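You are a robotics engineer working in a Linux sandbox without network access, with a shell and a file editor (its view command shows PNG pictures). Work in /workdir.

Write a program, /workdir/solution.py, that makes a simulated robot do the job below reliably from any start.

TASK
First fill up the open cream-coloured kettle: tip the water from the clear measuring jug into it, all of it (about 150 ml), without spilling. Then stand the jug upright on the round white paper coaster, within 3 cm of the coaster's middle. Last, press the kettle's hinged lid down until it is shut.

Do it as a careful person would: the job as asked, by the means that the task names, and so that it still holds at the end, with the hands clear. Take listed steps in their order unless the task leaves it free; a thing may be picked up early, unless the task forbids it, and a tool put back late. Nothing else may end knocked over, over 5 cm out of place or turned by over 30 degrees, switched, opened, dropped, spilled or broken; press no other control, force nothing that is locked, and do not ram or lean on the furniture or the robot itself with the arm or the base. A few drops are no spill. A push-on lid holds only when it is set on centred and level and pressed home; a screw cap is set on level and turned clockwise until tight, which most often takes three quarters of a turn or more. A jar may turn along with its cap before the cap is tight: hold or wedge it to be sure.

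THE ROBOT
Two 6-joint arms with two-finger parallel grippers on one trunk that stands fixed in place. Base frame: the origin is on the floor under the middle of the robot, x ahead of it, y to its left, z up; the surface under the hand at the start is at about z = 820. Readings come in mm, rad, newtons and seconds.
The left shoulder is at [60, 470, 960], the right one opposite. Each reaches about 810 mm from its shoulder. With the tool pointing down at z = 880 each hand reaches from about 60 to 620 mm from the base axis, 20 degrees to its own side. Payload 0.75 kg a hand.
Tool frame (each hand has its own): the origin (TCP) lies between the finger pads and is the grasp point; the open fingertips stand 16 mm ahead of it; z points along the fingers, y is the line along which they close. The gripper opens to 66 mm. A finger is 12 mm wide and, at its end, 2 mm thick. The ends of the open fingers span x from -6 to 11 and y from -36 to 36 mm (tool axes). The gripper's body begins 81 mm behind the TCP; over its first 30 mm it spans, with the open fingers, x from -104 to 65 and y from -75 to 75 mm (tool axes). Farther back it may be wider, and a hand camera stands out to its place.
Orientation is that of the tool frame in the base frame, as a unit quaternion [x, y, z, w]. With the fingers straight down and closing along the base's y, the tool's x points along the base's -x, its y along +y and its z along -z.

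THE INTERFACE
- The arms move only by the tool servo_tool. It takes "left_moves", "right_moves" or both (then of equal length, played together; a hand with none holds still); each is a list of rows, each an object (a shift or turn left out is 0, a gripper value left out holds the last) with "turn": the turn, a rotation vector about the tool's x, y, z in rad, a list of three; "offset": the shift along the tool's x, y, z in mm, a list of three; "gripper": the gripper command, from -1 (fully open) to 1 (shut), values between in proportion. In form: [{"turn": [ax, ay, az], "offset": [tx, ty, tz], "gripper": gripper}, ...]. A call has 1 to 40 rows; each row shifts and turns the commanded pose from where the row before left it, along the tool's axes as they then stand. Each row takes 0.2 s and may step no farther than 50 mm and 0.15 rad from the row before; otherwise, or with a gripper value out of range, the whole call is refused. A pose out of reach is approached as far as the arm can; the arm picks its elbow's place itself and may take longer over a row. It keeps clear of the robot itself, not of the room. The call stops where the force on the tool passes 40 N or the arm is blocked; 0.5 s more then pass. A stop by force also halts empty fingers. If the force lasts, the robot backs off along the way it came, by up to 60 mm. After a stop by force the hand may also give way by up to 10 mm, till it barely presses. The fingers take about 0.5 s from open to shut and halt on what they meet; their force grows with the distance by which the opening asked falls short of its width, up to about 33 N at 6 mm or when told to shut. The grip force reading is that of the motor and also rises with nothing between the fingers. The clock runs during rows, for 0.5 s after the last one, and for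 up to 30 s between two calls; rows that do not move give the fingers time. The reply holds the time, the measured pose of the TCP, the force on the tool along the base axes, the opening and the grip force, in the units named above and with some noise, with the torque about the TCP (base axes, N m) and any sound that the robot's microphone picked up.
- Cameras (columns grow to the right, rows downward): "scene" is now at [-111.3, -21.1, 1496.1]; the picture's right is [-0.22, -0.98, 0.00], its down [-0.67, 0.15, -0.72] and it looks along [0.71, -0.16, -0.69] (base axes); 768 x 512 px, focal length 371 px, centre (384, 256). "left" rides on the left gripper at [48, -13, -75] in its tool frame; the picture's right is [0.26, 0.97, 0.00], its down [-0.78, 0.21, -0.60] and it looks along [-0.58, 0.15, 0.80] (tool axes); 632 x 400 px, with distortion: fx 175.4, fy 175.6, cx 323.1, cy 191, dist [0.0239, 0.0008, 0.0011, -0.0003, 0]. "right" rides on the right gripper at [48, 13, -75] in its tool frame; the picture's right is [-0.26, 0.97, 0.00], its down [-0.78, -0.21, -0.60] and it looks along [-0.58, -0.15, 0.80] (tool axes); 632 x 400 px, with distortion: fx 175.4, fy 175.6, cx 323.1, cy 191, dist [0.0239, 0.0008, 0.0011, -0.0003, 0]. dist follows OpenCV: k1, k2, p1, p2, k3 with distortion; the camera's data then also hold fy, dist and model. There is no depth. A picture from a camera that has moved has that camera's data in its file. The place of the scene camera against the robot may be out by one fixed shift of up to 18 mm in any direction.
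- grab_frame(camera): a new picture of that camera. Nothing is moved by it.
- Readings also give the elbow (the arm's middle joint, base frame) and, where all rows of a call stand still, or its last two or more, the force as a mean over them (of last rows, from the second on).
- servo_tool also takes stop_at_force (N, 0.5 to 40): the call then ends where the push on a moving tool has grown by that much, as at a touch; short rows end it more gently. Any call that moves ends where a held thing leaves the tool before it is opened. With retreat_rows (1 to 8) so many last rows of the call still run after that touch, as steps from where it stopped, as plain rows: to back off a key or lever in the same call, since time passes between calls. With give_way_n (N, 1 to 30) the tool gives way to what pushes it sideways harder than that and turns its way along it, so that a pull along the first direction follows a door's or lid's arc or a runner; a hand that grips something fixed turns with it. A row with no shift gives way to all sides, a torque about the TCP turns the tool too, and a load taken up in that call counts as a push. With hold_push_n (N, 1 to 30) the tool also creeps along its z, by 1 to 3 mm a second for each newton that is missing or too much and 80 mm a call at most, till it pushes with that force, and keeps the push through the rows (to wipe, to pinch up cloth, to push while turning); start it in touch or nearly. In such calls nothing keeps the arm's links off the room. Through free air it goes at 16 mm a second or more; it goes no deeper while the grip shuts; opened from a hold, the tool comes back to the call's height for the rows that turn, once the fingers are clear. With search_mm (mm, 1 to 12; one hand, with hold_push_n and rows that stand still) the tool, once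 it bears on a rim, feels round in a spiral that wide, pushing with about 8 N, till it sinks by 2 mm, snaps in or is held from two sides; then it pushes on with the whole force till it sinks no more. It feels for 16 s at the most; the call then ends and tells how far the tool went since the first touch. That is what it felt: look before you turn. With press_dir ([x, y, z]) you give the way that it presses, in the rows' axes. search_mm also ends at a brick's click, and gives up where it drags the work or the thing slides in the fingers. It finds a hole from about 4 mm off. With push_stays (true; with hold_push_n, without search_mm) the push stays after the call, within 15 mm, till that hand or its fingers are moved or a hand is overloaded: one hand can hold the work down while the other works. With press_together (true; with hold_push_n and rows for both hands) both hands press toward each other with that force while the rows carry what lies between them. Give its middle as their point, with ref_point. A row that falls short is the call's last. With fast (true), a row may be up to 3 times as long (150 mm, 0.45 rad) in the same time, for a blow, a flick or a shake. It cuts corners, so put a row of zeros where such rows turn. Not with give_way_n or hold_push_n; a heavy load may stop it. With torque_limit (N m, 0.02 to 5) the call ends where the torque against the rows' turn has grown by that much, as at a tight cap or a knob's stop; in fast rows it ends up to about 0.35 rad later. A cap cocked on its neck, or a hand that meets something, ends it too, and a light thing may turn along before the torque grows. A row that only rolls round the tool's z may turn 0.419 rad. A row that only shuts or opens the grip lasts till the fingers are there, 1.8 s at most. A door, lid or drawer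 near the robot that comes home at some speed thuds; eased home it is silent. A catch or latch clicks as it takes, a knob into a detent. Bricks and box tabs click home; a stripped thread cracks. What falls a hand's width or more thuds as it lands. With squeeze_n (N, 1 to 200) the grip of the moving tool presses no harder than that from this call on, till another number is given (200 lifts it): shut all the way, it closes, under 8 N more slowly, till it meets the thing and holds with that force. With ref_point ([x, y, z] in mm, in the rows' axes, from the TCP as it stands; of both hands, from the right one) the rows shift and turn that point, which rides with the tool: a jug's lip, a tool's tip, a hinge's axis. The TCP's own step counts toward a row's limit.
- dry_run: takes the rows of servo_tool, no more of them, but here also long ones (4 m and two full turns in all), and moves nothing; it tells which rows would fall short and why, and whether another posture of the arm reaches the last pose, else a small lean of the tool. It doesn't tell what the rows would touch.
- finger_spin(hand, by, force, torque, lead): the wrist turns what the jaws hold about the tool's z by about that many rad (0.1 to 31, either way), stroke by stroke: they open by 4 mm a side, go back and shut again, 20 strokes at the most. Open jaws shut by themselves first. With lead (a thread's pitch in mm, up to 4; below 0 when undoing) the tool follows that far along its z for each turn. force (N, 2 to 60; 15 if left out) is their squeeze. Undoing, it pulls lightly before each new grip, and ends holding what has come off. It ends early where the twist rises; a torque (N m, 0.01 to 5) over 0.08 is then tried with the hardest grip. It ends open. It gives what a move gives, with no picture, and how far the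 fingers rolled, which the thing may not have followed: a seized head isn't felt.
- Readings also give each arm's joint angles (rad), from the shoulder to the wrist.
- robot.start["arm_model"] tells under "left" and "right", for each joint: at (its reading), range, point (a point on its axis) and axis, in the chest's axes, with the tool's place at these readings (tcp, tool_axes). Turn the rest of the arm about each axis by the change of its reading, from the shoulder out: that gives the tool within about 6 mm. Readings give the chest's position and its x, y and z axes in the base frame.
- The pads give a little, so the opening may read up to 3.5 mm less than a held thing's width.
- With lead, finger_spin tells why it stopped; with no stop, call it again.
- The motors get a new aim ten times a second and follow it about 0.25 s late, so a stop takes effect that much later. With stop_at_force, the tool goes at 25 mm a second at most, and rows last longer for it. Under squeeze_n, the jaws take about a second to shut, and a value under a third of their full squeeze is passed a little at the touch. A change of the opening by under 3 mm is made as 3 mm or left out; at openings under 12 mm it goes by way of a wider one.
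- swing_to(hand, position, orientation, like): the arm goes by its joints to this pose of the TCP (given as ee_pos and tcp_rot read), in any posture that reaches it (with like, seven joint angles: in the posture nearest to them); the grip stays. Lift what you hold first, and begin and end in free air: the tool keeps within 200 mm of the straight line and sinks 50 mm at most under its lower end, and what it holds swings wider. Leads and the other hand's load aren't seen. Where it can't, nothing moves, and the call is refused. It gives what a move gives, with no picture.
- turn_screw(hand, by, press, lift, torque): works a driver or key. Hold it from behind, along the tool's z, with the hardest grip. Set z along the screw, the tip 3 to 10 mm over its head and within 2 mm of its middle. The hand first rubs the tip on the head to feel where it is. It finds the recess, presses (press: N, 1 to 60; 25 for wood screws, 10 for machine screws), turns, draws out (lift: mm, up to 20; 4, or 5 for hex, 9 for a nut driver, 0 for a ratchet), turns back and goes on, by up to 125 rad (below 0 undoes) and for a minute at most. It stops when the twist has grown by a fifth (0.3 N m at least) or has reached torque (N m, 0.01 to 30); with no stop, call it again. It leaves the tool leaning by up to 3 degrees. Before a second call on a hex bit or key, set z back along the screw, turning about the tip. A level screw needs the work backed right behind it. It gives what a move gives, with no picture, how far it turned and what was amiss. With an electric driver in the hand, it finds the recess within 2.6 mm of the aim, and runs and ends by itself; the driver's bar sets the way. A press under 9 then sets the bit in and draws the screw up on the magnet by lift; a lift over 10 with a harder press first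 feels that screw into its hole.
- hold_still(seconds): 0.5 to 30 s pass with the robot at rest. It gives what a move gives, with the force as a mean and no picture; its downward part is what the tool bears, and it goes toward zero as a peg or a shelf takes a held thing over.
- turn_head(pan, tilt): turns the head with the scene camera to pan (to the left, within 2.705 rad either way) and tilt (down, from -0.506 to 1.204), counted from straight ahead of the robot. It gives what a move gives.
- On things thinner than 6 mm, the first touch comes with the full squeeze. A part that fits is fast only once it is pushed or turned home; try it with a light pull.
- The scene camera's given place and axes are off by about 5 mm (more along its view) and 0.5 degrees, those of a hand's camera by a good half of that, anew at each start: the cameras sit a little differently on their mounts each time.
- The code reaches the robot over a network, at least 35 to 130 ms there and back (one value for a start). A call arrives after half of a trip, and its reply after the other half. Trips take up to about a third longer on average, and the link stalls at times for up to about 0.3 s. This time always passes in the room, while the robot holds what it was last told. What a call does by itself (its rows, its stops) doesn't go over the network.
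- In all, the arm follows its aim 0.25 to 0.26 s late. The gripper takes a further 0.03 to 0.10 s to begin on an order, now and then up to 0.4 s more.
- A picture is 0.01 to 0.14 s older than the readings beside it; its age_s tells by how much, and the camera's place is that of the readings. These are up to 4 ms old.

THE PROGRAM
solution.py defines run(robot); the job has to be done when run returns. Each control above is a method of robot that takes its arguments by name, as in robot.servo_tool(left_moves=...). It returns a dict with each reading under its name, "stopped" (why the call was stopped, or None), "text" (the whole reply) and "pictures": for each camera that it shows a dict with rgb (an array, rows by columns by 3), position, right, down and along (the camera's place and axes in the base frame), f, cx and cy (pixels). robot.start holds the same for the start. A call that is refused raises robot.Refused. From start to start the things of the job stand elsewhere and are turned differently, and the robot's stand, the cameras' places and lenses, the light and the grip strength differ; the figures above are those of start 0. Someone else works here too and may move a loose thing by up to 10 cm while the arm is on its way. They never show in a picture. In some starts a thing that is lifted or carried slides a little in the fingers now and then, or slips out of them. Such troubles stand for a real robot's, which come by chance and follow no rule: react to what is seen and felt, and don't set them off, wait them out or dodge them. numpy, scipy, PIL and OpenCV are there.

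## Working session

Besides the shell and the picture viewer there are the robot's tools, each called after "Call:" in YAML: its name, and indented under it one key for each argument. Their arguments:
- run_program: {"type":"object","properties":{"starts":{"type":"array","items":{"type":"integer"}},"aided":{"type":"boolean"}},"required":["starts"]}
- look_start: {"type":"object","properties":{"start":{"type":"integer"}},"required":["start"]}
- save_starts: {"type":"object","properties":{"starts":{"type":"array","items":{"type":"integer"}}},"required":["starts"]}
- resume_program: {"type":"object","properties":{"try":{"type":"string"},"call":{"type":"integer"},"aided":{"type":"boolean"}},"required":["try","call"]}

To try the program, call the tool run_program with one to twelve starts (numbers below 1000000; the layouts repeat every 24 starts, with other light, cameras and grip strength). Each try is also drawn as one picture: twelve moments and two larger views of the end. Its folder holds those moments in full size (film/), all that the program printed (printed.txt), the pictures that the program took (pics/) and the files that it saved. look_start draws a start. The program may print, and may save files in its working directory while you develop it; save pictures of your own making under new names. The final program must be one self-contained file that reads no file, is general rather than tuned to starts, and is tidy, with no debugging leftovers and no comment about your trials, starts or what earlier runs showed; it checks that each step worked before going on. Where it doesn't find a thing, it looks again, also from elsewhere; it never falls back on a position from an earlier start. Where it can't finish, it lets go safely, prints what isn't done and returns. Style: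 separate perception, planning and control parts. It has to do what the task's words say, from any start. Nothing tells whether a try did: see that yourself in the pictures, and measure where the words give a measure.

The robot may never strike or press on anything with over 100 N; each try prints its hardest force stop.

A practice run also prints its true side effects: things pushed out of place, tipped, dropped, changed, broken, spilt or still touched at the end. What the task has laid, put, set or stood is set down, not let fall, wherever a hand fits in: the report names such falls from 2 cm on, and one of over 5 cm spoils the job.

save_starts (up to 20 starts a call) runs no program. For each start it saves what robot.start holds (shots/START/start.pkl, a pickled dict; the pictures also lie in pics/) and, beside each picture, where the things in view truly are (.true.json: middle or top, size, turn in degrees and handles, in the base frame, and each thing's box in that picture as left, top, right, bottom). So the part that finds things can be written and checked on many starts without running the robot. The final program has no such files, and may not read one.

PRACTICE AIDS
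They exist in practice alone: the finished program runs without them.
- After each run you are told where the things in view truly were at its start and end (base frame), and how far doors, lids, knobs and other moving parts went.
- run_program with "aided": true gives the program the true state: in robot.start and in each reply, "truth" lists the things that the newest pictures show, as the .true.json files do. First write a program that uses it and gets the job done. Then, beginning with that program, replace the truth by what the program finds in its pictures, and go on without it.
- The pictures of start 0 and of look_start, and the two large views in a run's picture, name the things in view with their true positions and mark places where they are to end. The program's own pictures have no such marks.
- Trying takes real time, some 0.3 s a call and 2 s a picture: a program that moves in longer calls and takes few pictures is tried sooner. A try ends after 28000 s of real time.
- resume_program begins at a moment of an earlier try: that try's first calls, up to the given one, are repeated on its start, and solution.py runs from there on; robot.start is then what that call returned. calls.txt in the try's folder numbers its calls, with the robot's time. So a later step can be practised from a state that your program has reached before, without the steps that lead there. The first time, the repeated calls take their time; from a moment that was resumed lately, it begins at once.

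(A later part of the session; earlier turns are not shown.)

Call:
run_program:
  starts: [200,201,202,203,204,205,206,207,208,209,210,211]

```text
start 200: the program ran to its end; ended at 197 s after 106 calls; force stops 0; side effects: none; picture: runs/016_start200/film.png
truly, at the start (base frame, mm): measuring jug middle [329.0, 121.0, 892.0], turned -90.0 degrees; kettle middle [447.0, -123.0, 918.0], turned -105.0 degrees; right coaster top [542.0, 169.0, 820.0], turned -179.0 degrees; kettle lid middle [441.0, -144.0, 1076.0], turned to 81.8 degrees (shut 0.0, open 82.0); cleaning cloth middle [397.0, 348.0, 823.0], its own corners [[287.0, 463.0, 823.0], [281.0, 245.0, 823.0], [501.0, 238.0, 823.0], [507.0, 456.0, 823.0]], 100% lying open; mirror cloth middle [397.0, 608.0, 823.0], its own corners [[287.0, 723.0, 823.0], [280.0, 506.0, 823.0], [500.0, 498.0, 823.0], [507.0, 715.0, 823.0]], 100% lying open; mug middle [580.0, 440.0, 867.0], turned -20.0 degrees
truly, at the end (base frame, mm): measuring jug middle [553.0, 175.0, 893.0], turned 102.0 degrees; kettle middle [447.0, -123.0, 918.0], turned -105.0 degrees; right coaster top [542.0, 169.0, 820.0], turned -179.0 degrees; kettle lid middle [455.0, -96.0, 1019.0], turned to -0.0 degrees (shut 0.0, open 82.0); mirror cloth middle [397.0, 608.0, 823.0], its own corners [[287.0, 723.0, 823.0], [280.0, 506.0, 823.0], [500.0, 498.0, 823.0], [507.0, 715.0, 823.0]], 100% lying open; cleaning cloth middle [397.0, 348.0, 823.0], its own corners [[287.0, 463.0, 823.0], [281.0, 245.0, 823.0], [501.0, 238.0, 823.0], [507.0, 456.0, 823.0]], 100% lying open; mug middle [580.0, 440.0, 867.0], turned -20.0 degrees
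truly, parts that move: kettle lid turns from 0 (shut) to 82 (open) degrees: 81.8 at the start, -0 to 81.8 on the way, -0 at the end; kettle switch turns from 0 (shut) to 14 (open) degrees: 0 at the start, 0 to 0 on the way, 0 at the end; make-up mirror arm turns from 0 (shut) to 60 (open) degrees: 60 at the start, 60 to 60 on the way, 60 at the end; make-up mirror turns from 0 (shut) to 35 (open) degrees: -0 at the start, -0 to -0 on the way, -0 at the end; top linen drawer slides from 0 (shut) to 360 (open) mm: 0 at the start, 0 to 0 on the way, 0 at the end; small spray bottle trigger turns from 0 (shut) to 20 (open) degrees: -0 at the start, -0 to -0 on the way, -0 at the end; hair dryer switch slides from 0 (shut) to 16 (open) mm: -0 at the start, -0 to -0 on the way, -0 at the end
Done: fill the kettle
Done: stand the jug on the coaster
Done: shut the lid
Done: see that the jug is still on the coaster

start 201: the program ran to its end; ended at 142 s after 77 calls; force stops 0; side effects: none; picture: runs/016_start201/film.png
truly, at the start (base frame, mm): measuring jug middle [404.0, 164.0, 892.0], turned -90.0 degrees; kettle middle [342.0, -118.0, 918.0], turned -50.0 degrees; right coaster top [566.0, 258.0, 820.0], turned 165.0 degrees; kettle lid middle [357.0, -134.0, 1076.0], turned to 81.8 degrees (shut 0.0, open 82.0); make-up mirror arm middle [432.0, 682.0, 1380.0], turned to 60.0 degrees (shut 0.0, open 60.0); cleaning cloth middle [347.0, 398.0, 823.0], its own corners [[237.0, 513.0, 823.0], [231.0, 295.0, 823.0], [451.0, 288.0, 823.0], [457.0, 506.0, 823.0]], 100% lying open; mug middle [530.0, 490.0, 867.0], turned -20.0 degrees; mirror cloth middle [347.0, 658.0, 823.0], its own corners [[237.0, 773.0, 823.0], [230.0, 556.0,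 823.0], [450.0, 548.0, 823.0], [457.0, 765.0, 823.0]], 100% lying open; make-up mirror middle [483.0, 652.0, 1480.0], turned to -0.0 degrees (shut 0.0, open 35.0); kettle switch middle [284.0, -199.0, 842.0], turned to 0.0 degrees (shut 0.0, open 14.0); spent reed middle [650.0, -452.0, 917.0], turned -90.0 degrees
truly, at the end (base frame, mm): measuring jug middle [554.0, 250.0, 893.0], turned -162.0 degrees; kettle middle [342.0, -118.0, 918.0], turned -50.0 degrees; kettle lid middle [325.0, -96.0, 1019.0], turned to -0.0 degrees (shut 0.0, open 82.0); make-up mirror arm middle [432.0, 682.0, 1380.0], turned to 60.0 degrees (shut 0.0, open 60.0); cleaning cloth middle [347.0, 398.0, 823.0], its own corners [[237.0, 513.0, 823.0], [231.0, 295.0, 823.0], [451.0, 288.0, 823.0], [457.0, 506.0, 823.0]], 100% lying open; mug middle [530.0, 490.0, 867.0], turned -20.0 degrees; mirror cloth middle [347.0, 658.0, 823.0], its own corners [[237.0, 773.0, 823.0], [230.0, 556.0, 823.0], [450.0, 548.0, 823.0], [457.0, 765.0, 823.0]], 100% lying open; make-up mirror middle [483.0, 652.0, 1480.0], turned to -0.0 degrees (shut 0.0, open 35.0); kettle switch middle [284.0, -199.0, 842.0], turned to 0.0 degrees (shut 0.0, open 14.0); spent reed middle [650.0, -452.0, 917.0], turned -90.0 degrees
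truly, parts that move: kettle lid turns from 0 (shut) to 82 (open) degrees: 81.8 at the start, -0 to 81.8 on the way, -0 at the end; make-up mirror arm turns from 0 (shut) to 60 (open) degrees: 60 at the start, 60 to 60 on the way, 60 at the end; make-up mirror turns from 0 (shut) to 35 (open) degrees: -0 at the start, -0 to -0 on the way, -0 at the end; kettle switch turns from 0 (shut) to 14 (open) degrees: 0 at the start, 0 to 0 on the way, 0 at the end; small spray bottle trigger turns from 0 (shut) to 20 (open) degrees: -0 at the start, -0 to -0 on the way, -0 at the end; top linen drawer slides from 0 (shut) to 360 (open) mm: 0 at the start, 0 to 0 on the way, 0 at the end; hair dryer switch slides from 0 (shut) to 16 (open) mm: -0 at the start, -0 to -0 on the way, -0 at the end
Done: fill the kettle
Done: stand the jug on the coaster
Done: shut the lid
Done: see that the jug is still on the coaster

start 202: the program ran to its end; ended at 175 s after 100 calls; force stops 0; side effects: none; picture: runs/016_start202/film.png
truly, at the start (base frame, mm): measuring jug middle [407.0, 104.0, 892.0], turned -90.0 degrees; kettle middle [493.0, -148.0, 918.0], turned 0.0 degrees; kettle lid middle [515.0, -147.0, 1076.0], turned to 81.8 degrees (shut 0.0, open 82.0); cleaning cloth middle [447.0, 348.0, 823.0], its own corners [[337.0, 463.0, 823.0], [331.0, 245.0, 823.0], [551.0, 238.0, 823.0], [557.0, 456.0, 823.0]], 100% lying open; mirror cloth middle [447.0, 608.0, 823.0], its own corners [[337.0, 723.0, 823.0], [330.0, 506.0, 823.0], [550.0, 498.0, 823.0], [557.0, 715.0, 823.0]], 100% lying open; mug middle [630.0, 440.0, 867.0], turned -20.0 degrees; kettle switch middle [518.0, -244.0, 842.0], turned to 0.0 degrees (shut 0.0, open 14.0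)
truly, at the end (base frame, mm): measuring jug middle [560.0, 162.0, 893.0], turned -88.0 degrees; kettle middle [493.0, -148.0, 918.0], turned 0.0 degrees; right coaster top [562.0, 176.0, 820.0], turned 109.0 degrees; kettle lid middle [465.0, -147.0, 1019.0], turned to -0.0 degrees (shut 0.0, open 82.0); cleaning cloth middle [447.0, 348.0, 823.0], its own corners [[337.0, 463.0, 823.0], [331.0, 245.0, 823.0], [551.0, 238.0, 823.0], [557.0, 456.0, 823.0]], 100% lying open; mirror cloth middle [447.0, 608.0, 823.0], its own corners [[337.0, 723.0, 823.0], [330.0, 506.0, 823.0], [550.0, 498.0, 823.0], [557.0, 715.0, 823.0]], 100% lying open; mug middle [630.0, 440.0, 867.0], turned -20.0 degrees
truly, parts that move: kettle lid turns from 0 (shut) to 82 (open) degrees: 81.8 at the start, -0 to 81.8 on the way, -0 at the end; kettle switch turns from 0 (shut) to 14 (open) degrees: 0 at the start, 0 to 0 on the way, 0 at the end; make-up mirror arm turns from 0 (shut) to 60 (open) degrees: 60 at the start, 60 to 60 on the way, 60 at the end; top linen drawer slides from 0 (shut) to 360 (open) mm: 0 at the start, 0 to 0 on the way, 0 at the end; make-up mirror turns from 0 (shut) to 35 (open) degrees: -0 at the start, -0 to -0 on the way, -0 at the end; small spray bottle trigger turns from 0 (shut) to 20 (open) degrees: -0 at the start, -0 to -0 on the way, -0 at the end
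Done: fill the kettle
Done: stand the jug on the coaster
Done: shut the lid
Done: see that the jug is still on the coaster

start 203: the program ran to its end; ended at 136 s after 75 calls; force stops 0; side effects: none; picture: runs/016_start203/film.png
truly, at the start (base frame, mm): measuring jug middle [285.0, 65.0, 892.0], turned -90.0 degrees; kettle middle [306.0, -190.0, 918.0], turned -5.0 degrees; right coaster top [555.0, 167.0, 820.0], turned 98.0 degrees; kettle lid middle [328.0, -191.0, 1076.0], turned to 81.8 degrees (shut 0.0, open 82.0); mirror cloth middle [347.0, 558.0, 823.0], its own corners [[237.0, 673.0, 823.0], [230.0, 456.0, 823.0], [450.0, 448.0, 823.0], [457.0, 665.0, 823.0]], 100% lying open; kettle switch middle [322.0, -288.0, 842.0], turned to 0.0 degrees (shut 0.0, open 14.0); mug middle [530.0, 390.0, 867.0], turned -20.0 degrees; cleaning cloth middle [347.0, 298.0, 823.0], its own corners [[237.0, 413.0, 823.0], [231.0, 195.0, 823.0], [451.0, 188.0, 823.0], [457.0, 406.0, 823.0]], 100% lying open; spent reed middle [650.0, -552.0, 917.0], turned -90.0 degrees; hair dryer middle [636.0, -355.0, 857.0], turned -90.0 degrees
truly, at the end (base frame, mm): measuring jug middle [539.0, 162.0, 893.0], turned -160.0 degrees; kettle middle [306.0, -190.0, 918.0], turned -5.0 degrees; right coaster top [555.0, 167.0, 820.0], turned 98.0 degrees; kettle lid middle [278.0, -187.0, 1019.0], turned to -0.0 degrees (shut 0.0, open 82.0); mirror cloth middle [347.0, 558.0, 823.0], its own corners [[237.0, 673.0, 823.0], [230.0, 456.0, 823.0], [450.0, 448.0, 823.0], [457.0, 665.0, 823.0]], 100% lying open; kettle switch middle [322.0, -288.0, 842.0], turned to 0.0 degrees (shut 0.0, open 14.0); cleaning cloth middle [347.0, 298.0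, 823.0], its own corners [[237.0, 413.0, 823.0], [231.0, 195.0, 823.0], [451.0, 188.0, 823.0], [457.0, 406.0, 823.0]], 100% lying open; mug middle [530.0, 390.0, 867.0], turned -20.0 degrees; spent reed middle [650.0, -552.0, 917.0], turned -90.0 degrees; hair dryer middle [636.0, -355.0, 857.0], turned -90.0 degrees
truly, parts that move: kettle lid turns from 0 (shut) to 82 (open) degrees: 81.8 at the start, -0 to 81.8 on the way, -0 at the end; kettle switch turns from 0 (shut) to 14 (open) degrees: 0 at the start, 0 to 0 on the way, 0 at the end; small spray bottle trigger turns from 0 (shut) to 20 (open) degrees: -0 at the start, -0 to -0 on the way, -0 at the end; make-up mirror turns from 0 (shut) to 35 (open) degrees: -0 at the start, -0 to -0 on the way, -0 at the end; make-up mirror arm turns from 0 (shut) to 60 (open) degrees: 60 at the start, 60 to 60 on the way, 60 at the end; hair dryer switch slides from 0 (shut) to 16 (open) mm: -0 at the start, -0 to -0 on the way, -0 at the end
Done: fill the kettle
Done: stand the jug on the coaster
Done: shut the lid
Done: see that the jug is still on the coaster

start 204: the program ran to its end; ended at 234 s after 131 calls; force stops 0; side effects: none; picture: runs/016_start204/film.png
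truly, at the start (base frame, mm): measuring jug middle [452.0, 130.0, 892.0], turned -90.0 degrees; kettle middle [543.0, -237.0, 918.0], turned -49.0 degrees; right coaster top [735.0, 217.0, 820.0], turned 141.0 degrees; kettle lid middle [557.0, -253.0, 1076.0], turned to 81.8 degrees (shut 0.0, open 82.0); kettle switch middle [486.0, -318.0, 842.0], turned to 0.0 degrees (shut 0.0, open 14.0); cleaning cloth middle [497.0, 348.0, 823.0], its own corners [[387.0, 463.0, 823.0], [381.0, 245.0, 823.0], [601.0, 238.0, 823.0], [607.0, 456.0, 823.0]], 100% lying open; mirror cloth middle [497.0, 608.0, 823.0], its own corners [[387.0, 723.0, 823.0], [380.0, 506.0, 823.0], [600.0, 498.0, 823.0], [607.0, 715.0, 823.0]], 100% lying open
truly, at the end (base frame, mm): measuring jug middle [722.0, 212.0, 893.0], turned -160.0 degrees; kettle middle [543.0, -237.0, 918.0], turned -49.0 degrees; right coaster top [735.0, 217.0, 820.0], turned 141.0 degrees; kettle lid middle [525.0, -215.0, 1019.0], turned to -0.0 degrees (shut 0.0, open 82.0); kettle switch middle [486.0, -318.0, 842.0], turned to 0.0 degrees (shut 0.0, open 14.0); mirror cloth middle [497.0, 608.0, 823.0], its own corners [[387.0, 723.0, 823.0], [380.0, 506.0, 823.0], [600.0, 498.0, 823.0], [607.0, 715.0, 823.0]], 100% lying open; cleaning cloth middle [497.0, 348.0, 823.0], its own corners [[387.0, 463.0, 823.0], [381.0, 245.0, 823.0], [601.0, 238.0, 823.0], [607.0, 456.0, 823.0]], 100% lying open
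truly, parts that move: kettle lid turns from 0 (shut) to 82 (open) degrees: 81.8 at the start, -0 to 81.8 on the way, -0 at the end; kettle switch turns from 0 (shut) to 14 (open) degrees: 0 at the start, 0 to 0 on the way, 0 at the end; top linen drawer slides from 0 (shut) to 360 (open) mm: 0 at the start, 0 to 0 on the way, 0 at the end; make-up mirror arm turns from 0 (shut) to 60 (open) degrees: 60 at the start, 60 to 60 on the way, 60 at the end; small spray bottle trigger turns from 0 (shut) to 20 (open) degrees: -0 at the start, -0 to -0 on the way, -0 at the end; hair dryer switch slides from 0 (shut) to 16 (open) mm: -0 at the start, -0 to -0 on the way, -0 at the end
Done: fill the kettle
Done: stand the jug on the coaster
Done: shut the lid
Done: see that the jug is still on the coaster

start 205: the program ran to its end; ended at 261 s after 148 calls; force stops 3, the hardest at 40 N; side effects: none; picture: runs/016_start205/film.png
truly, at the start (base frame, mm): measuring jug middle [447.0, 196.0, 892.0], turned -90.0 degrees; kettle middle [473.0, -65.0, 918.0], turned 98.0 degrees; right coaster top [611.0, 250.0, 820.0], turned -111.0 degrees; kettle lid middle [469.0, -43.0, 1076.0], turned to 81.8 degrees (shut 0.0, open 82.0); cleaning cloth middle [497.0, 448.0, 823.0], its own corners [[387.0, 563.0, 823.0], [381.0, 345.0, 823.0], [601.0, 338.0, 823.0], [607.0, 556.0, 823.0]], 100% lying open
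truly, at the end (base frame, mm): measuring jug middle [616.0, 247.0, 893.0], turned -102.0 degrees; kettle middle [473.0, -65.0, 918.0], turned 98.0 degrees; right coaster top [611.0, 250.0, 820.0], turned -111.0 degrees; kettle lid middle [476.0, -93.0, 1019.0], turned to -0.0 degrees (shut 0.0, open 82.0); cleaning cloth middle [497.0, 448.0, 823.0], its own corners [[387.0, 563.0, 823.0], [381.0, 345.0, 823.0], [601.0, 338.0, 823.0], [607.0, 556.0, 823.0]], 100% lying open
truly, parts that move: kettle lid turns from 0 (shut) to 82 (open) degrees: 81.8 at the start, -0 to 81.8 on the way, -0 at the end; kettle switch turns from 0 (shut) to 14 (open) degrees: 0 at the start, 0 to 0 on the way, 0 at the end; top linen drawer slides from 0 (shut) to 360 (open) mm: 0 at the start, 0 to 0 on the way, 0 at the end; small spray bottle trigger turns from 0 (shut) to 20 (open) degrees: -0 at the start, -0 to -0 on the way, -0 at the end; hair dryer switch slides from 0 (shut) to 16 (open) mm: -0 at the start, -0 to -0 on the way, -0 at the end
Trouble: stopped in row 4 (right hand): the force on the tool passed its limit at 40 N (the readings are from after the stop); the commanded pose is now the measured one
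Trouble: stopped in row 4 (right hand): the force on the tool passed its limit at 40 N (the readings are from after the stop); the commanded pose is now the measured one
Trouble: stopped in row 6 (right hand): the force on the tool passed its limit at 40 N (the readings are from after the stop); the commanded pose is now the measured one
Done: fill the kettle
Done: stand the jug on the coaster
Done: shut the lid
Done: see that the jug is still on the coaster

start 206: the program ran to its end; ended at 184 s after 102 calls; force stops 0; side effects: none; picture: runs/016_start206/film.png
truly, at the start (base frame, mm): measuring jug middle [519.0, 83.0, 892.0], turned -90.0 degrees; kettle middle [355.0, -161.0, 918.0], turned -115.0 degrees; right coaster top [664.0, 221.0, 820.0], turned -77.0 degrees; kettle lid middle [346.0, -181.0, 1076.0], turned to 81.8 degrees (shut 0.0, open 82.0); cleaning cloth middle [397.0, 348.0, 823.0], its own corners [[287.0, 463.0, 823.0], [281.0, 245.0, 823.0], [501.0, 238.0, 823.0], [507.0, 456.0, 823.0]], 100% lying open; mirror cloth middle [397.0, 608.0, 823.0], its own corners [[287.0, 723.0, 823.0], [280.0, 506.0, 823.0], [500.0, 498.0, 823.0], [507.0, 715.0, 823.0]], 100% lying open; mug middle [580.0, 440.0, 867.0], turned -20.0 degrees
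truly, at the end (base frame, mm): measuring jug middle [666.0, 230.0, 893.0], turned 98.0 degrees; kettle middle [355.0, -161.0, 918.0], turned -115.0 degrees; kettle lid middle [367.0, -136.0, 1019.0], turned to -0.0 degrees (shut 0.0, open 82.0); cleaning cloth middle [397.0, 348.0, 823.0], its own corners [[287.0, 463.0, 823.0], [281.0, 245.0, 823.0], [501.0, 238.0, 823.0], [507.0, 456.0, 823.0]], 100% lying open; mirror cloth middle [397.0, 608.0, 823.0], its own corners [[287.0, 723.0, 823.0], [280.0, 506.0, 823.0], [500.0, 498.0, 823.0], [507.0, 715.0, 823.0]], 100% lying open; mug middle [580.0, 440.0, 867.0], turned -20.0 degrees
truly, parts that move: kettle lid turns from 0 (shut) to 82 (open) degrees: 81.8 at the start, -0 to 81.8 on the way, -0 at the end; kettle switch turns from 0 (shut) to 14 (open) degrees: 0 at the start, 0 to 0 on the way, 0 at the end; small spray bottle trigger turns from 0 (shut) to 20 (open) degrees: -0 at the start, -0 to -0 on the way, -0 at the end; top linen drawer slides from 0 (shut) to 360 (open) mm: 0 at the start, 0 to 0 on the way, 0 at the end; make-up mirror arm turns from 0 (shut) to 60 (open) degrees: 60 at the start, 60 to 60 on the way, 60 at the end; make-up mirror turns from 0 (shut) to 35 (open) degrees: -0 at the start, -0 to -0 on the way, -0 at the end
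Done: fill the kettle
Done: stand the jug on the coaster
Done: shut the lid
Done: see that the jug is still on the coaster

start 207: the program ran to its end; ended at 134 s after 74 calls; force stops 0; side effects: none; picture: runs/016_start207/film.png
truly, at the start (base frame, mm): measuring jug middle [310.0, 208.0, 892.0], turned -90.0 degrees; kettle middle [374.0, -128.0, 918.0], turned -60.0 degrees; right coaster top [595.0, 344.0, 820.0], turned -65.0 degrees; kettle lid middle [385.0, -147.0, 1076.0], turned to 81.8 degrees (shut 0.0, open 82.0); cleaning cloth middle [397.0, 448.0, 823.0], its own corners [[287.0, 563.0, 823.0], [281.0, 345.0, 823.0], [501.0, 338.0, 823.0], [507.0, 556.0, 823.0]], 100% lying open; mug middle [580.0, 540.0, 867.0], turned -20.0 degrees; kettle switch middle [303.0, -198.0, 842.0], turned to 0.0 degrees (shut 0.0, open 14.0); mirror cloth middle [397.0, 708.0, 823.0], its own corners [[287.0, 823.0, 823.0], [280.0, 606.0, 823.0], [500.0, 598.0, 823.0], [507.0, 815.0, 823.0]], 100% lying open
truly, at the end (base frame, mm): measuring jug middle [590.0, 340.0, 893.0], turned -161.0 degrees; kettle middle [374.0, -128.0, 918.0], turned -60.0 degrees; kettle lid middle [360.0, -104.0, 1019.0], turned to -0.0 degrees (shut 0.0, open 82.0); cleaning cloth middle [397.0, 448.0, 823.0], its own corners [[287.0, 563.0, 823.0], [281.0, 345.0, 823.0], [501.0, 338.0, 823.0], [507.0, 556.0, 823.0]], 100% lying open; mug middle [580.0, 540.0, 867.0], turned -20.0 degrees; kettle switch middle [303.0, -198.0, 842.0], turned to 0.0 degrees (shut 0.0, open 14.0); mirror cloth middle [397.0, 708.0, 823.0], its own corners [[287.0, 823.0, 823.0], [280.0, 606.0, 823.0], [500.0, 598.0, 823.0], [507.0, 815.0, 823.0]], 100% lying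 open
truly, parts that move: kettle lid turns from 0 (shut) to 82 (open) degrees: 81.8 at the start, -0 to 81.8 on the way, -0 at the end; kettle switch turns from 0 (shut) to 14 (open) degrees: 0 at the start, 0 to 0 on the way, 0 at the end; top linen drawer slides from 0 (shut) to 360 (open) mm: 0 at the start, 0 to 0 on the way, 0 at the end; small spray bottle trigger turns from 0 (shut) to 20 (open) degrees: -0 at the start, -0 to -0 on the way, -0 at the end; make-up mirror arm turns from 0 (shut) to 60 (open) degrees: 60 at the start, 60 to 60 on the way, 60 at the end
Done: fill the kettle
Done: stand the jug on the coaster
Done: shut the lid
Done: see that the jug is still on the coaster

start 208: the program ran to its end; ended at 186 s after 103 calls; force stops 0; side effects: none; picture: runs/016_start208/film.png
truly, at the start (base frame, mm): measuring jug middle [300.0, 146.0, 892.0], turned -90.0 degrees; kettle middle [416.0, -77.0, 918.0], turned 97.0 degrees; right coaster top [624.0, 272.0, 820.0], turned 76.0 degrees; kettle lid middle [413.0, -55.0, 1076.0], turned to 81.8 degrees (shut 0.0, open 82.0); cleaning cloth middle [347.0, 398.0, 823.0], its own corners [[237.0, 513.0, 823.0], [231.0, 295.0, 823.0], [451.0, 288.0, 823.0], [457.0, 506.0, 823.0]], 100% lying open; mug middle [530.0, 490.0, 867.0], turned -20.0 degrees; mirror cloth middle [347.0, 658.0, 823.0], its own corners [[237.0, 773.0, 823.0], [230.0, 556.0, 823.0], [450.0, 548.0, 823.0], [457.0, 765.0, 823.0]], 100% lying open; spent reed middle [650.0, -452.0, 917.0], turned -90.0 degrees
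truly, at the end (base frame, mm): measuring jug middle [615.0, 267.0, 893.0], turned -139.0 degrees; kettle middle [416.0, -77.0, 918.0], turned 97.0 degrees; right coaster top [624.0, 272.0, 820.0], turned 76.0 degrees; kettle lid middle [419.0, -105.0, 1019.0], turned to -0.0 degrees (shut 0.0, open 82.0); cleaning cloth middle [347.0, 398.0, 823.0], its own corners [[237.0, 513.0, 823.0], [231.0, 295.0, 823.0], [451.0, 288.0, 823.0], [457.0, 506.0, 823.0]], 100% lying open; mug middle [530.0, 490.0, 867.0], turned -20.0 degrees; mirror cloth middle [347.0, 658.0, 823.0], its own corners [[237.0, 773.0, 823.0], [230.0, 556.0, 823.0], [450.0, 548.0, 823.0], [457.0, 765.0, 823.0]], 100% lying open; spent reed middle [650.0, -452.0, 917.0], turned -90.0 degrees
truly, parts that move: kettle lid turns from 0 (shut) to 82 (open) degrees: 81.8 at the start, -0 to 81.8 on the way, -0 at the end; kettle switch turns from 0 (shut) to 14 (open) degrees: 0 at the start, 0 to 0 on the way, 0 at the end; make-up mirror arm turns from 0 (shut) to 60 (open) degrees: 60 at the start, 60 to 60 on the way, 60 at the end; make-up mirror turns from 0 (shut) to 35 (open) degrees: -0 at the start, -0 to -0 on the way, -0 at the end; top linen drawer slides from 0 (shut) to 360 (open) mm: 0 at the start, 0 to 0 on the way, 0 at the end; small spray bottle trigger turns from 0 (shut) to 20 (open) degrees: -0 at the start, -0 to -0 on the way, -0 at the end; hair dryer switch slides from 0 (shut) to 16 (open) mm: -0 at the start, -0 to -0 on the way, -0 at the end
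Done: fill the kettle
Done: stand the jug on the coaster
Done: shut the lid
Done: see that the jug is still on the coaster

start 209: the program ran to its end; ended at 135 s after 74 calls; force stops 0; side effects: none; picture: runs/016_start209/film.png
truly, at the start (base frame, mm): measuring jug middle [324.0, 157.0, 892.0], turned -90.0 degrees; kettle middle [394.0, -77.0, 918.0], turned -56.0 degrees; right coaster top [495.0, 175.0, 820.0], turned -113.0 degrees; kettle lid middle [406.0, -95.0, 1076.0], turned to 81.8 degrees (shut 0.0, open 82.0); cleaning cloth middle [347.0, 398.0, 823.0], its own corners [[237.0, 513.0, 823.0], [231.0, 295.0, 823.0], [451.0, 288.0, 823.0], [457.0, 506.0, 823.0]], 100% lying open; mug middle [530.0, 490.0, 867.0], turned -20.0 degrees; mirror cloth middle [347.0, 658.0, 823.0], its own corners [[237.0, 773.0, 823.0], [230.0, 556.0, 823.0], [450.0, 548.0, 823.0], [457.0, 765.0, 823.0]], 100% lying open; spent reed middle [650.0, -452.0, 917.0], turned -90.0 degrees; kettle switch middle [327.0, -151.0, 842.0], turned to 0.0 degrees (shut 0.0, open 14.0)
truly, at the end (base frame, mm): measuring jug middle [488.0, 168.0, 893.0], turned -170.0 degrees; kettle middle [394.0, -77.0, 918.0], turned -56.0 degrees; kettle lid middle [378.0, -54.0, 1019.0], turned to -0.0 degrees (shut 0.0, open 82.0); cleaning cloth middle [347.0, 398.0, 823.0], its own corners [[237.0, 513.0, 823.0], [231.0, 295.0, 823.0], [451.0, 288.0, 823.0], [457.0, 506.0, 823.0]], 100% lying open; mug middle [530.0, 490.0, 867.0], turned -20.0 degrees; mirror cloth middle [347.0, 658.0, 823.0], its own corners [[237.0, 773.0, 823.0], [230.0, 556.0, 823.0], [450.0, 548.0, 823.0], [457.0, 765.0, 823.0]], 100% lying open; spent reed middle [650.0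, -452.0, 917.0], turned -90.0 degrees; kettle switch middle [327.0, -151.0, 842.0], turned to 0.0 degrees (shut 0.0, open 14.0)
truly, parts that move: kettle lid turns from 0 (shut) to 82 (open) degrees: 81.8 at the start, -0 to 81.8 on the way, -0 at the end; kettle switch turns from 0 (shut) to 14 (open) degrees: 0 at the start, 0 to 0 on the way, 0 at the end; top linen drawer slides from 0 (shut) to 360 (open) mm: 0 at the start, 0 to 0 on the way, 0 at the end; small spray bottle trigger turns from 0 (shut) to 20 (open) degrees: -0 at the start, -0 to -0 on the way, -0 at the end; make-up mirror arm turns from 0 (shut) to 60 (open) degrees: 60 at the start, 60 to 60 on the way, 60 at the end; make-up mirror turns from 0 (shut) to 35 (open) degrees: -0 at the start, -0 to -0 on the way, -0 at the end; hair dryer switch slides from 0 (shut) to 16 (open) mm: -0 at the start, -0 to -0 on the way, -0 at the end
Done: fill the kettle
Done: stand the jug on the coaster
Done: shut the lid
Done: see that the jug is still on the coaster

start 210: the program ran to its end; ended at 186 s after 108 calls; force stops 0; side effects: none; picture: runs/016_start210/film.png
truly, at the start (base frame, mm): measuring jug middle [422.0, 127.0, 892.0], turned -90.0 degrees; kettle middle [358.0, -115.0, 918.0], turned -61.0 degrees; right coaster top [570.0, 162.0, 820.0], turned -18.0 degrees; kettle lid middle [369.0, -133.0, 1076.0], turned to 81.8 degrees (shut 0.0, open 82.0); make-up mirror arm middle [482.0, 632.0, 1380.0], turned to 60.0 degrees (shut 0.0, open 60.0); cleaning cloth middle [397.0, 348.0, 823.0], its own corners [[287.0, 463.0, 823.0], [281.0, 245.0, 823.0], [501.0, 238.0, 823.0], [507.0, 456.0, 823.0]], 100% lying open; mirror cloth middle [397.0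, 608.0, 823.0], its own corners [[287.0, 723.0, 823.0], [280.0, 506.0, 823.0], [500.0, 498.0, 823.0], [507.0, 715.0, 823.0]], 100% lying open; mug middle [580.0, 440.0, 867.0], turned -20.0 degrees; kettle switch middle [285.0, -182.0, 842.0], turned to 0.0 degrees (shut 0.0, open 14.0)
truly, at the end (base frame, mm): measuring jug middle [571.0, 165.0, 893.0], turned -179.0 degrees; kettle middle [358.0, -115.0, 918.0], turned -61.0 degrees; right coaster top [570.0, 162.0, 820.0], turned -18.0 degrees; kettle lid middle [345.0, -90.0, 1019.0], turned to -0.0 degrees (shut 0.0, open 82.0); make-up mirror arm middle [482.0, 632.0, 1380.0], turned to 60.0 degrees (shut 0.0, open 60.0); cleaning cloth middle [397.0, 348.0, 823.0], its own corners [[287.0, 463.0, 823.0], [281.0, 245.0, 823.0], [501.0, 238.0, 823.0], [507.0, 456.0, 823.0]], 100% lying open; mirror cloth middle [397.0, 608.0, 823.0], its own corners [[287.0, 723.0, 823.0], [280.0, 506.0, 823.0], [500.0, 498.0, 823.0], [507.0, 715.0, 823.0]], 100% lying open; mug middle [580.0, 440.0, 867.0], turned -20.0 degrees; kettle switch middle [285.0, -182.0, 842.0], turned to 0.0 degrees (shut 0.0, open 14.0)
truly, parts that move: kettle lid turns from 0 (shut) to 82 (open) degrees: 81.8 at the start, -0 to 81.8 on the way, -0 at the end; make-up mirror arm turns from 0 (shut) to 60 (open) degrees: 60 at the start, 60 to 60 on the way, 60 at the end; kettle switch turns from 0 (shut) to 14 (open) degrees: 0 at the start, 0 to 0 on the way, 0 at the end; top linen drawer slides from 0 (shut) to 360 (open) mm: 0 at the start, 0 to 0 on the way, 0 at the end; small spray bottle trigger turns from 0 (shut) to 20 (open) degrees: -0 at the start, -0 to -0 on the way, -0 at the end; make-up mirror turns from 0 (shut)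 to 35 (open) degrees: -0 at the start, -0 to -0 on the way, -0 at the end
Done: fill the kettle
Done: stand the jug on the coaster
Done: shut the lid
Done: see that the jug is still on the coaster

start 211: the program ran to its end; ended at 234 s after 136 calls; force stops 0; side effects: none; picture: runs/016_start211/film.png
truly, at the start (base frame, mm): measuring jug middle [492.0, 191.0, 892.0], turned -90.0 degrees; kettle middle [456.0, -77.0, 918.0], turned 131.0 degrees; right coaster top [654.0, 187.0, 820.0], turned 15.0 degrees; kettle lid middle [442.0, -61.0, 1076.0], turned to 81.8 degrees (shut 0.0, open 82.0); cleaning cloth middle [447.0, 398.0, 823.0], its own corners [[337.0, 513.0, 823.0], [331.0, 295.0, 823.0], [551.0, 288.0, 823.0], [557.0, 506.0, 823.0]], 100% lying open; make-up mirror arm middle [532.0, 682.0, 1380.0], turned to 60.0 degrees (shut 0.0, open 60.0); mirror cloth middle [447.0, 658.0, 823.0], its own corners [[337.0, 773.0, 823.0], [330.0, 556.0, 823.0], [550.0, 548.0, 823.0], [557.0, 765.0, 823.0]], 100% lying open; mug middle [630.0, 490.0, 867.0], turned -20.0 degrees
truly, at the end (base frame, mm): measuring jug middle [644.0, 182.0, 893.0], turned -99.0 degrees; kettle middle [456.0, -77.0, 918.0], turned 131.0 degrees; kettle lid middle [474.0, -99.0, 1019.0], turned to -0.0 degrees (shut 0.0, open 82.0); cleaning cloth middle [447.0, 398.0, 823.0], its own corners [[337.0, 513.0, 823.0], [331.0, 295.0, 823.0], [551.0, 288.0, 823.0], [557.0, 506.0, 823.0]], 100% lying open; make-up mirror arm middle [532.0, 682.0, 1380.0], turned to 60.0 degrees (shut 0.0, open 60.0); mirror cloth middle [447.0, 658.0, 823.0], its own corners [[337.0, 773.0, 823.0], [330.0, 556.0, 823.0], [550.0, 548.0, 823.0], [557.0,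 765.0, 823.0]], 100% lying open; mug middle [630.0, 490.0, 867.0], turned -20.0 degrees
truly, parts that move: kettle lid turns from 0 (shut) to 82 (open) degrees: 81.8 at the start, -0 to 81.8 on the way, -0 at the end; make-up mirror arm turns from 0 (shut) to 60 (open) degrees: 60 at the start, 60 to 60 on the way, 60 at the end; kettle switch turns from 0 (shut) to 14 (open) degrees: 0 at the start, 0 to 0 on the way, 0 at the end; top linen drawer slides from 0 (shut) to 360 (open) mm: 0 at the start, 0 to 0 on the way, 0 at the end; small spray bottle trigger turns from 0 (shut) to 20 (open) degrees: -0 at the start, -0 to -0 on the way, -0 at the end; hair dryer switch slides from 0 (shut) to 16 (open) mm: -0 at the start, -0 to -0 on the way, -0 at the end
Done: fill the kettle
Done: stand the jug on the coaster
Done: shut the lid
Done: see that the jug is still on the coaster
```

```bash
cd /workdir; grep -n -B14 -A8 "^Trouble" runs/016_start205/trace.txt | cut -c1-190
```

```text
64-      40 follow right err [-0.6, 1.3, 0.5, 0.3, -0.3, 0.1] lag [1.0, 0.0, 5.0] F [-10.0, -21.0, 5.0] w 29.8
65-      41 locate jug x1 q0.57 [0.4, -0.9, -0.1, 0.2, -0.6, -0.9]
66-      42 play right z 917.8 lag [-1.0, 2.0, 5.0] F [-6.0, -12.0, 4.0] w 6.3
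67-      43 locate jug x1 q0.52 [-1.8, 4.2, 0.3, -0.0, -0.5, 0.2]
68-        grip [-97.2, -8.5, 97.5] w 6.3
69-      44 follow right err [0.0, 0.4, -11.1, -1.5, 0.2, 0.3] lag [-1.0, -0.0, 52.0] F [3.0, 8.0, -13.0] w 6.3
70-      45 play right z 948.5 lag [-2.0, -2.0, 61.0] F [12.0, 29.0, -17.0] w 6.3
71-      45 follow right err [-0.1, 0.7, -9.3, -1.1, -0.0, 0.5] lag [-2.0, -2.0, 61.0] F [12.0, 29.0, -17.0] w 6.3
72-      46 locate jug x1 q0.53 [0.4, 1.8, -0.9, -3.5, 0.4, -0.5]
73-        grip [-98.7, -7.3, 98.2] w 6.3
74-    47 world K [502.0, -112.0, -82.0] J None C [643.0, 238.0, 0.0] 
75-[47 t73.1] pour (160.0, [15.0, -5.0, 239.0], 29.0)
76-[47 t73.1] carry 
77-     NOTE 48 stopped in row 4 (right hand): the force on the tool passed its limit at 40 N (the readings are from after the stop); the commanded pose is now the measured one ['stops so fa
78:Trouble: stopped in row 4 (right hand): the force on the tool passed its limit at 40 N (the readings are from after the stop); the commanded pose is now the measured one
79-[48 t76.0] clear_hands 
80-[48 t76.0] fill_kettle 
81-    49 world K [502.0, -112.0, -82.0] J None C [643.0, 242.0, 0.0] 
82-[49 t76.0] pour (160.0, [15.0, -5.0, 239.0], 29.0)
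83-[49 t76.0] carry 
84-     NOTE 50 stopped in row 4 (right hand): the force on the tool passed its limit at 40 N (the readings are from after the stop); the commanded pose is now the measured one ['stops so fa
85:Trouble: stopped in row 4 (right hand): the force on the tool passed its limit at 40 N (the readings are from after the stop); the commanded pose is now the measured one
86-[50 t78.7] clear_hands 
87-[50 t78.7] fill_kettle 
88-    51 world K [502.0, -112.0, -82.0] J None C [642.0, 242.0, 0.0] 
89-[51 t78.7] pour (160.0, [15.0, -5.0, 239.0], 29.0)
90-[51 t78.7] carry 
91-     NOTE 52 stopped in row 6 (right hand): the force on the tool passed its limit at 40 N (the readings are from after the stop); the commanded pose is now the measured one ['stops so fa
92:Trouble: stopped in row 6 (right hand): the force on the tool passed its limit at 40 N (the readings are from after the stop); the commanded pose is now the measured one
93-[52 t81.7] clear_hands 
94-[52 t81.7] fill_kettle 
95-    53 world K [502.0, -112.0, -82.0] J None C [642.0, 242.0, 0.0] 
96-[53 t81.7] pour (160.0, [15.0, -5.0, 239.0], 29.0)
97-[53 t81.7] carry 
98-     NOTE 54 None ['stops so far: 3, the hardest at 40 N']
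99-      54 follow right err [-3.3, -6.1, 6.1, 1.4, 0.1, 0.0] lag [3.0, 5.0, -5.0] F [-3.0, -1.0, -0.0] w 6.3
100-      55 locate jug x1 q0.57 [-1.5, -1.1, 0.1, -0.2, -2.0, 1.4]
```

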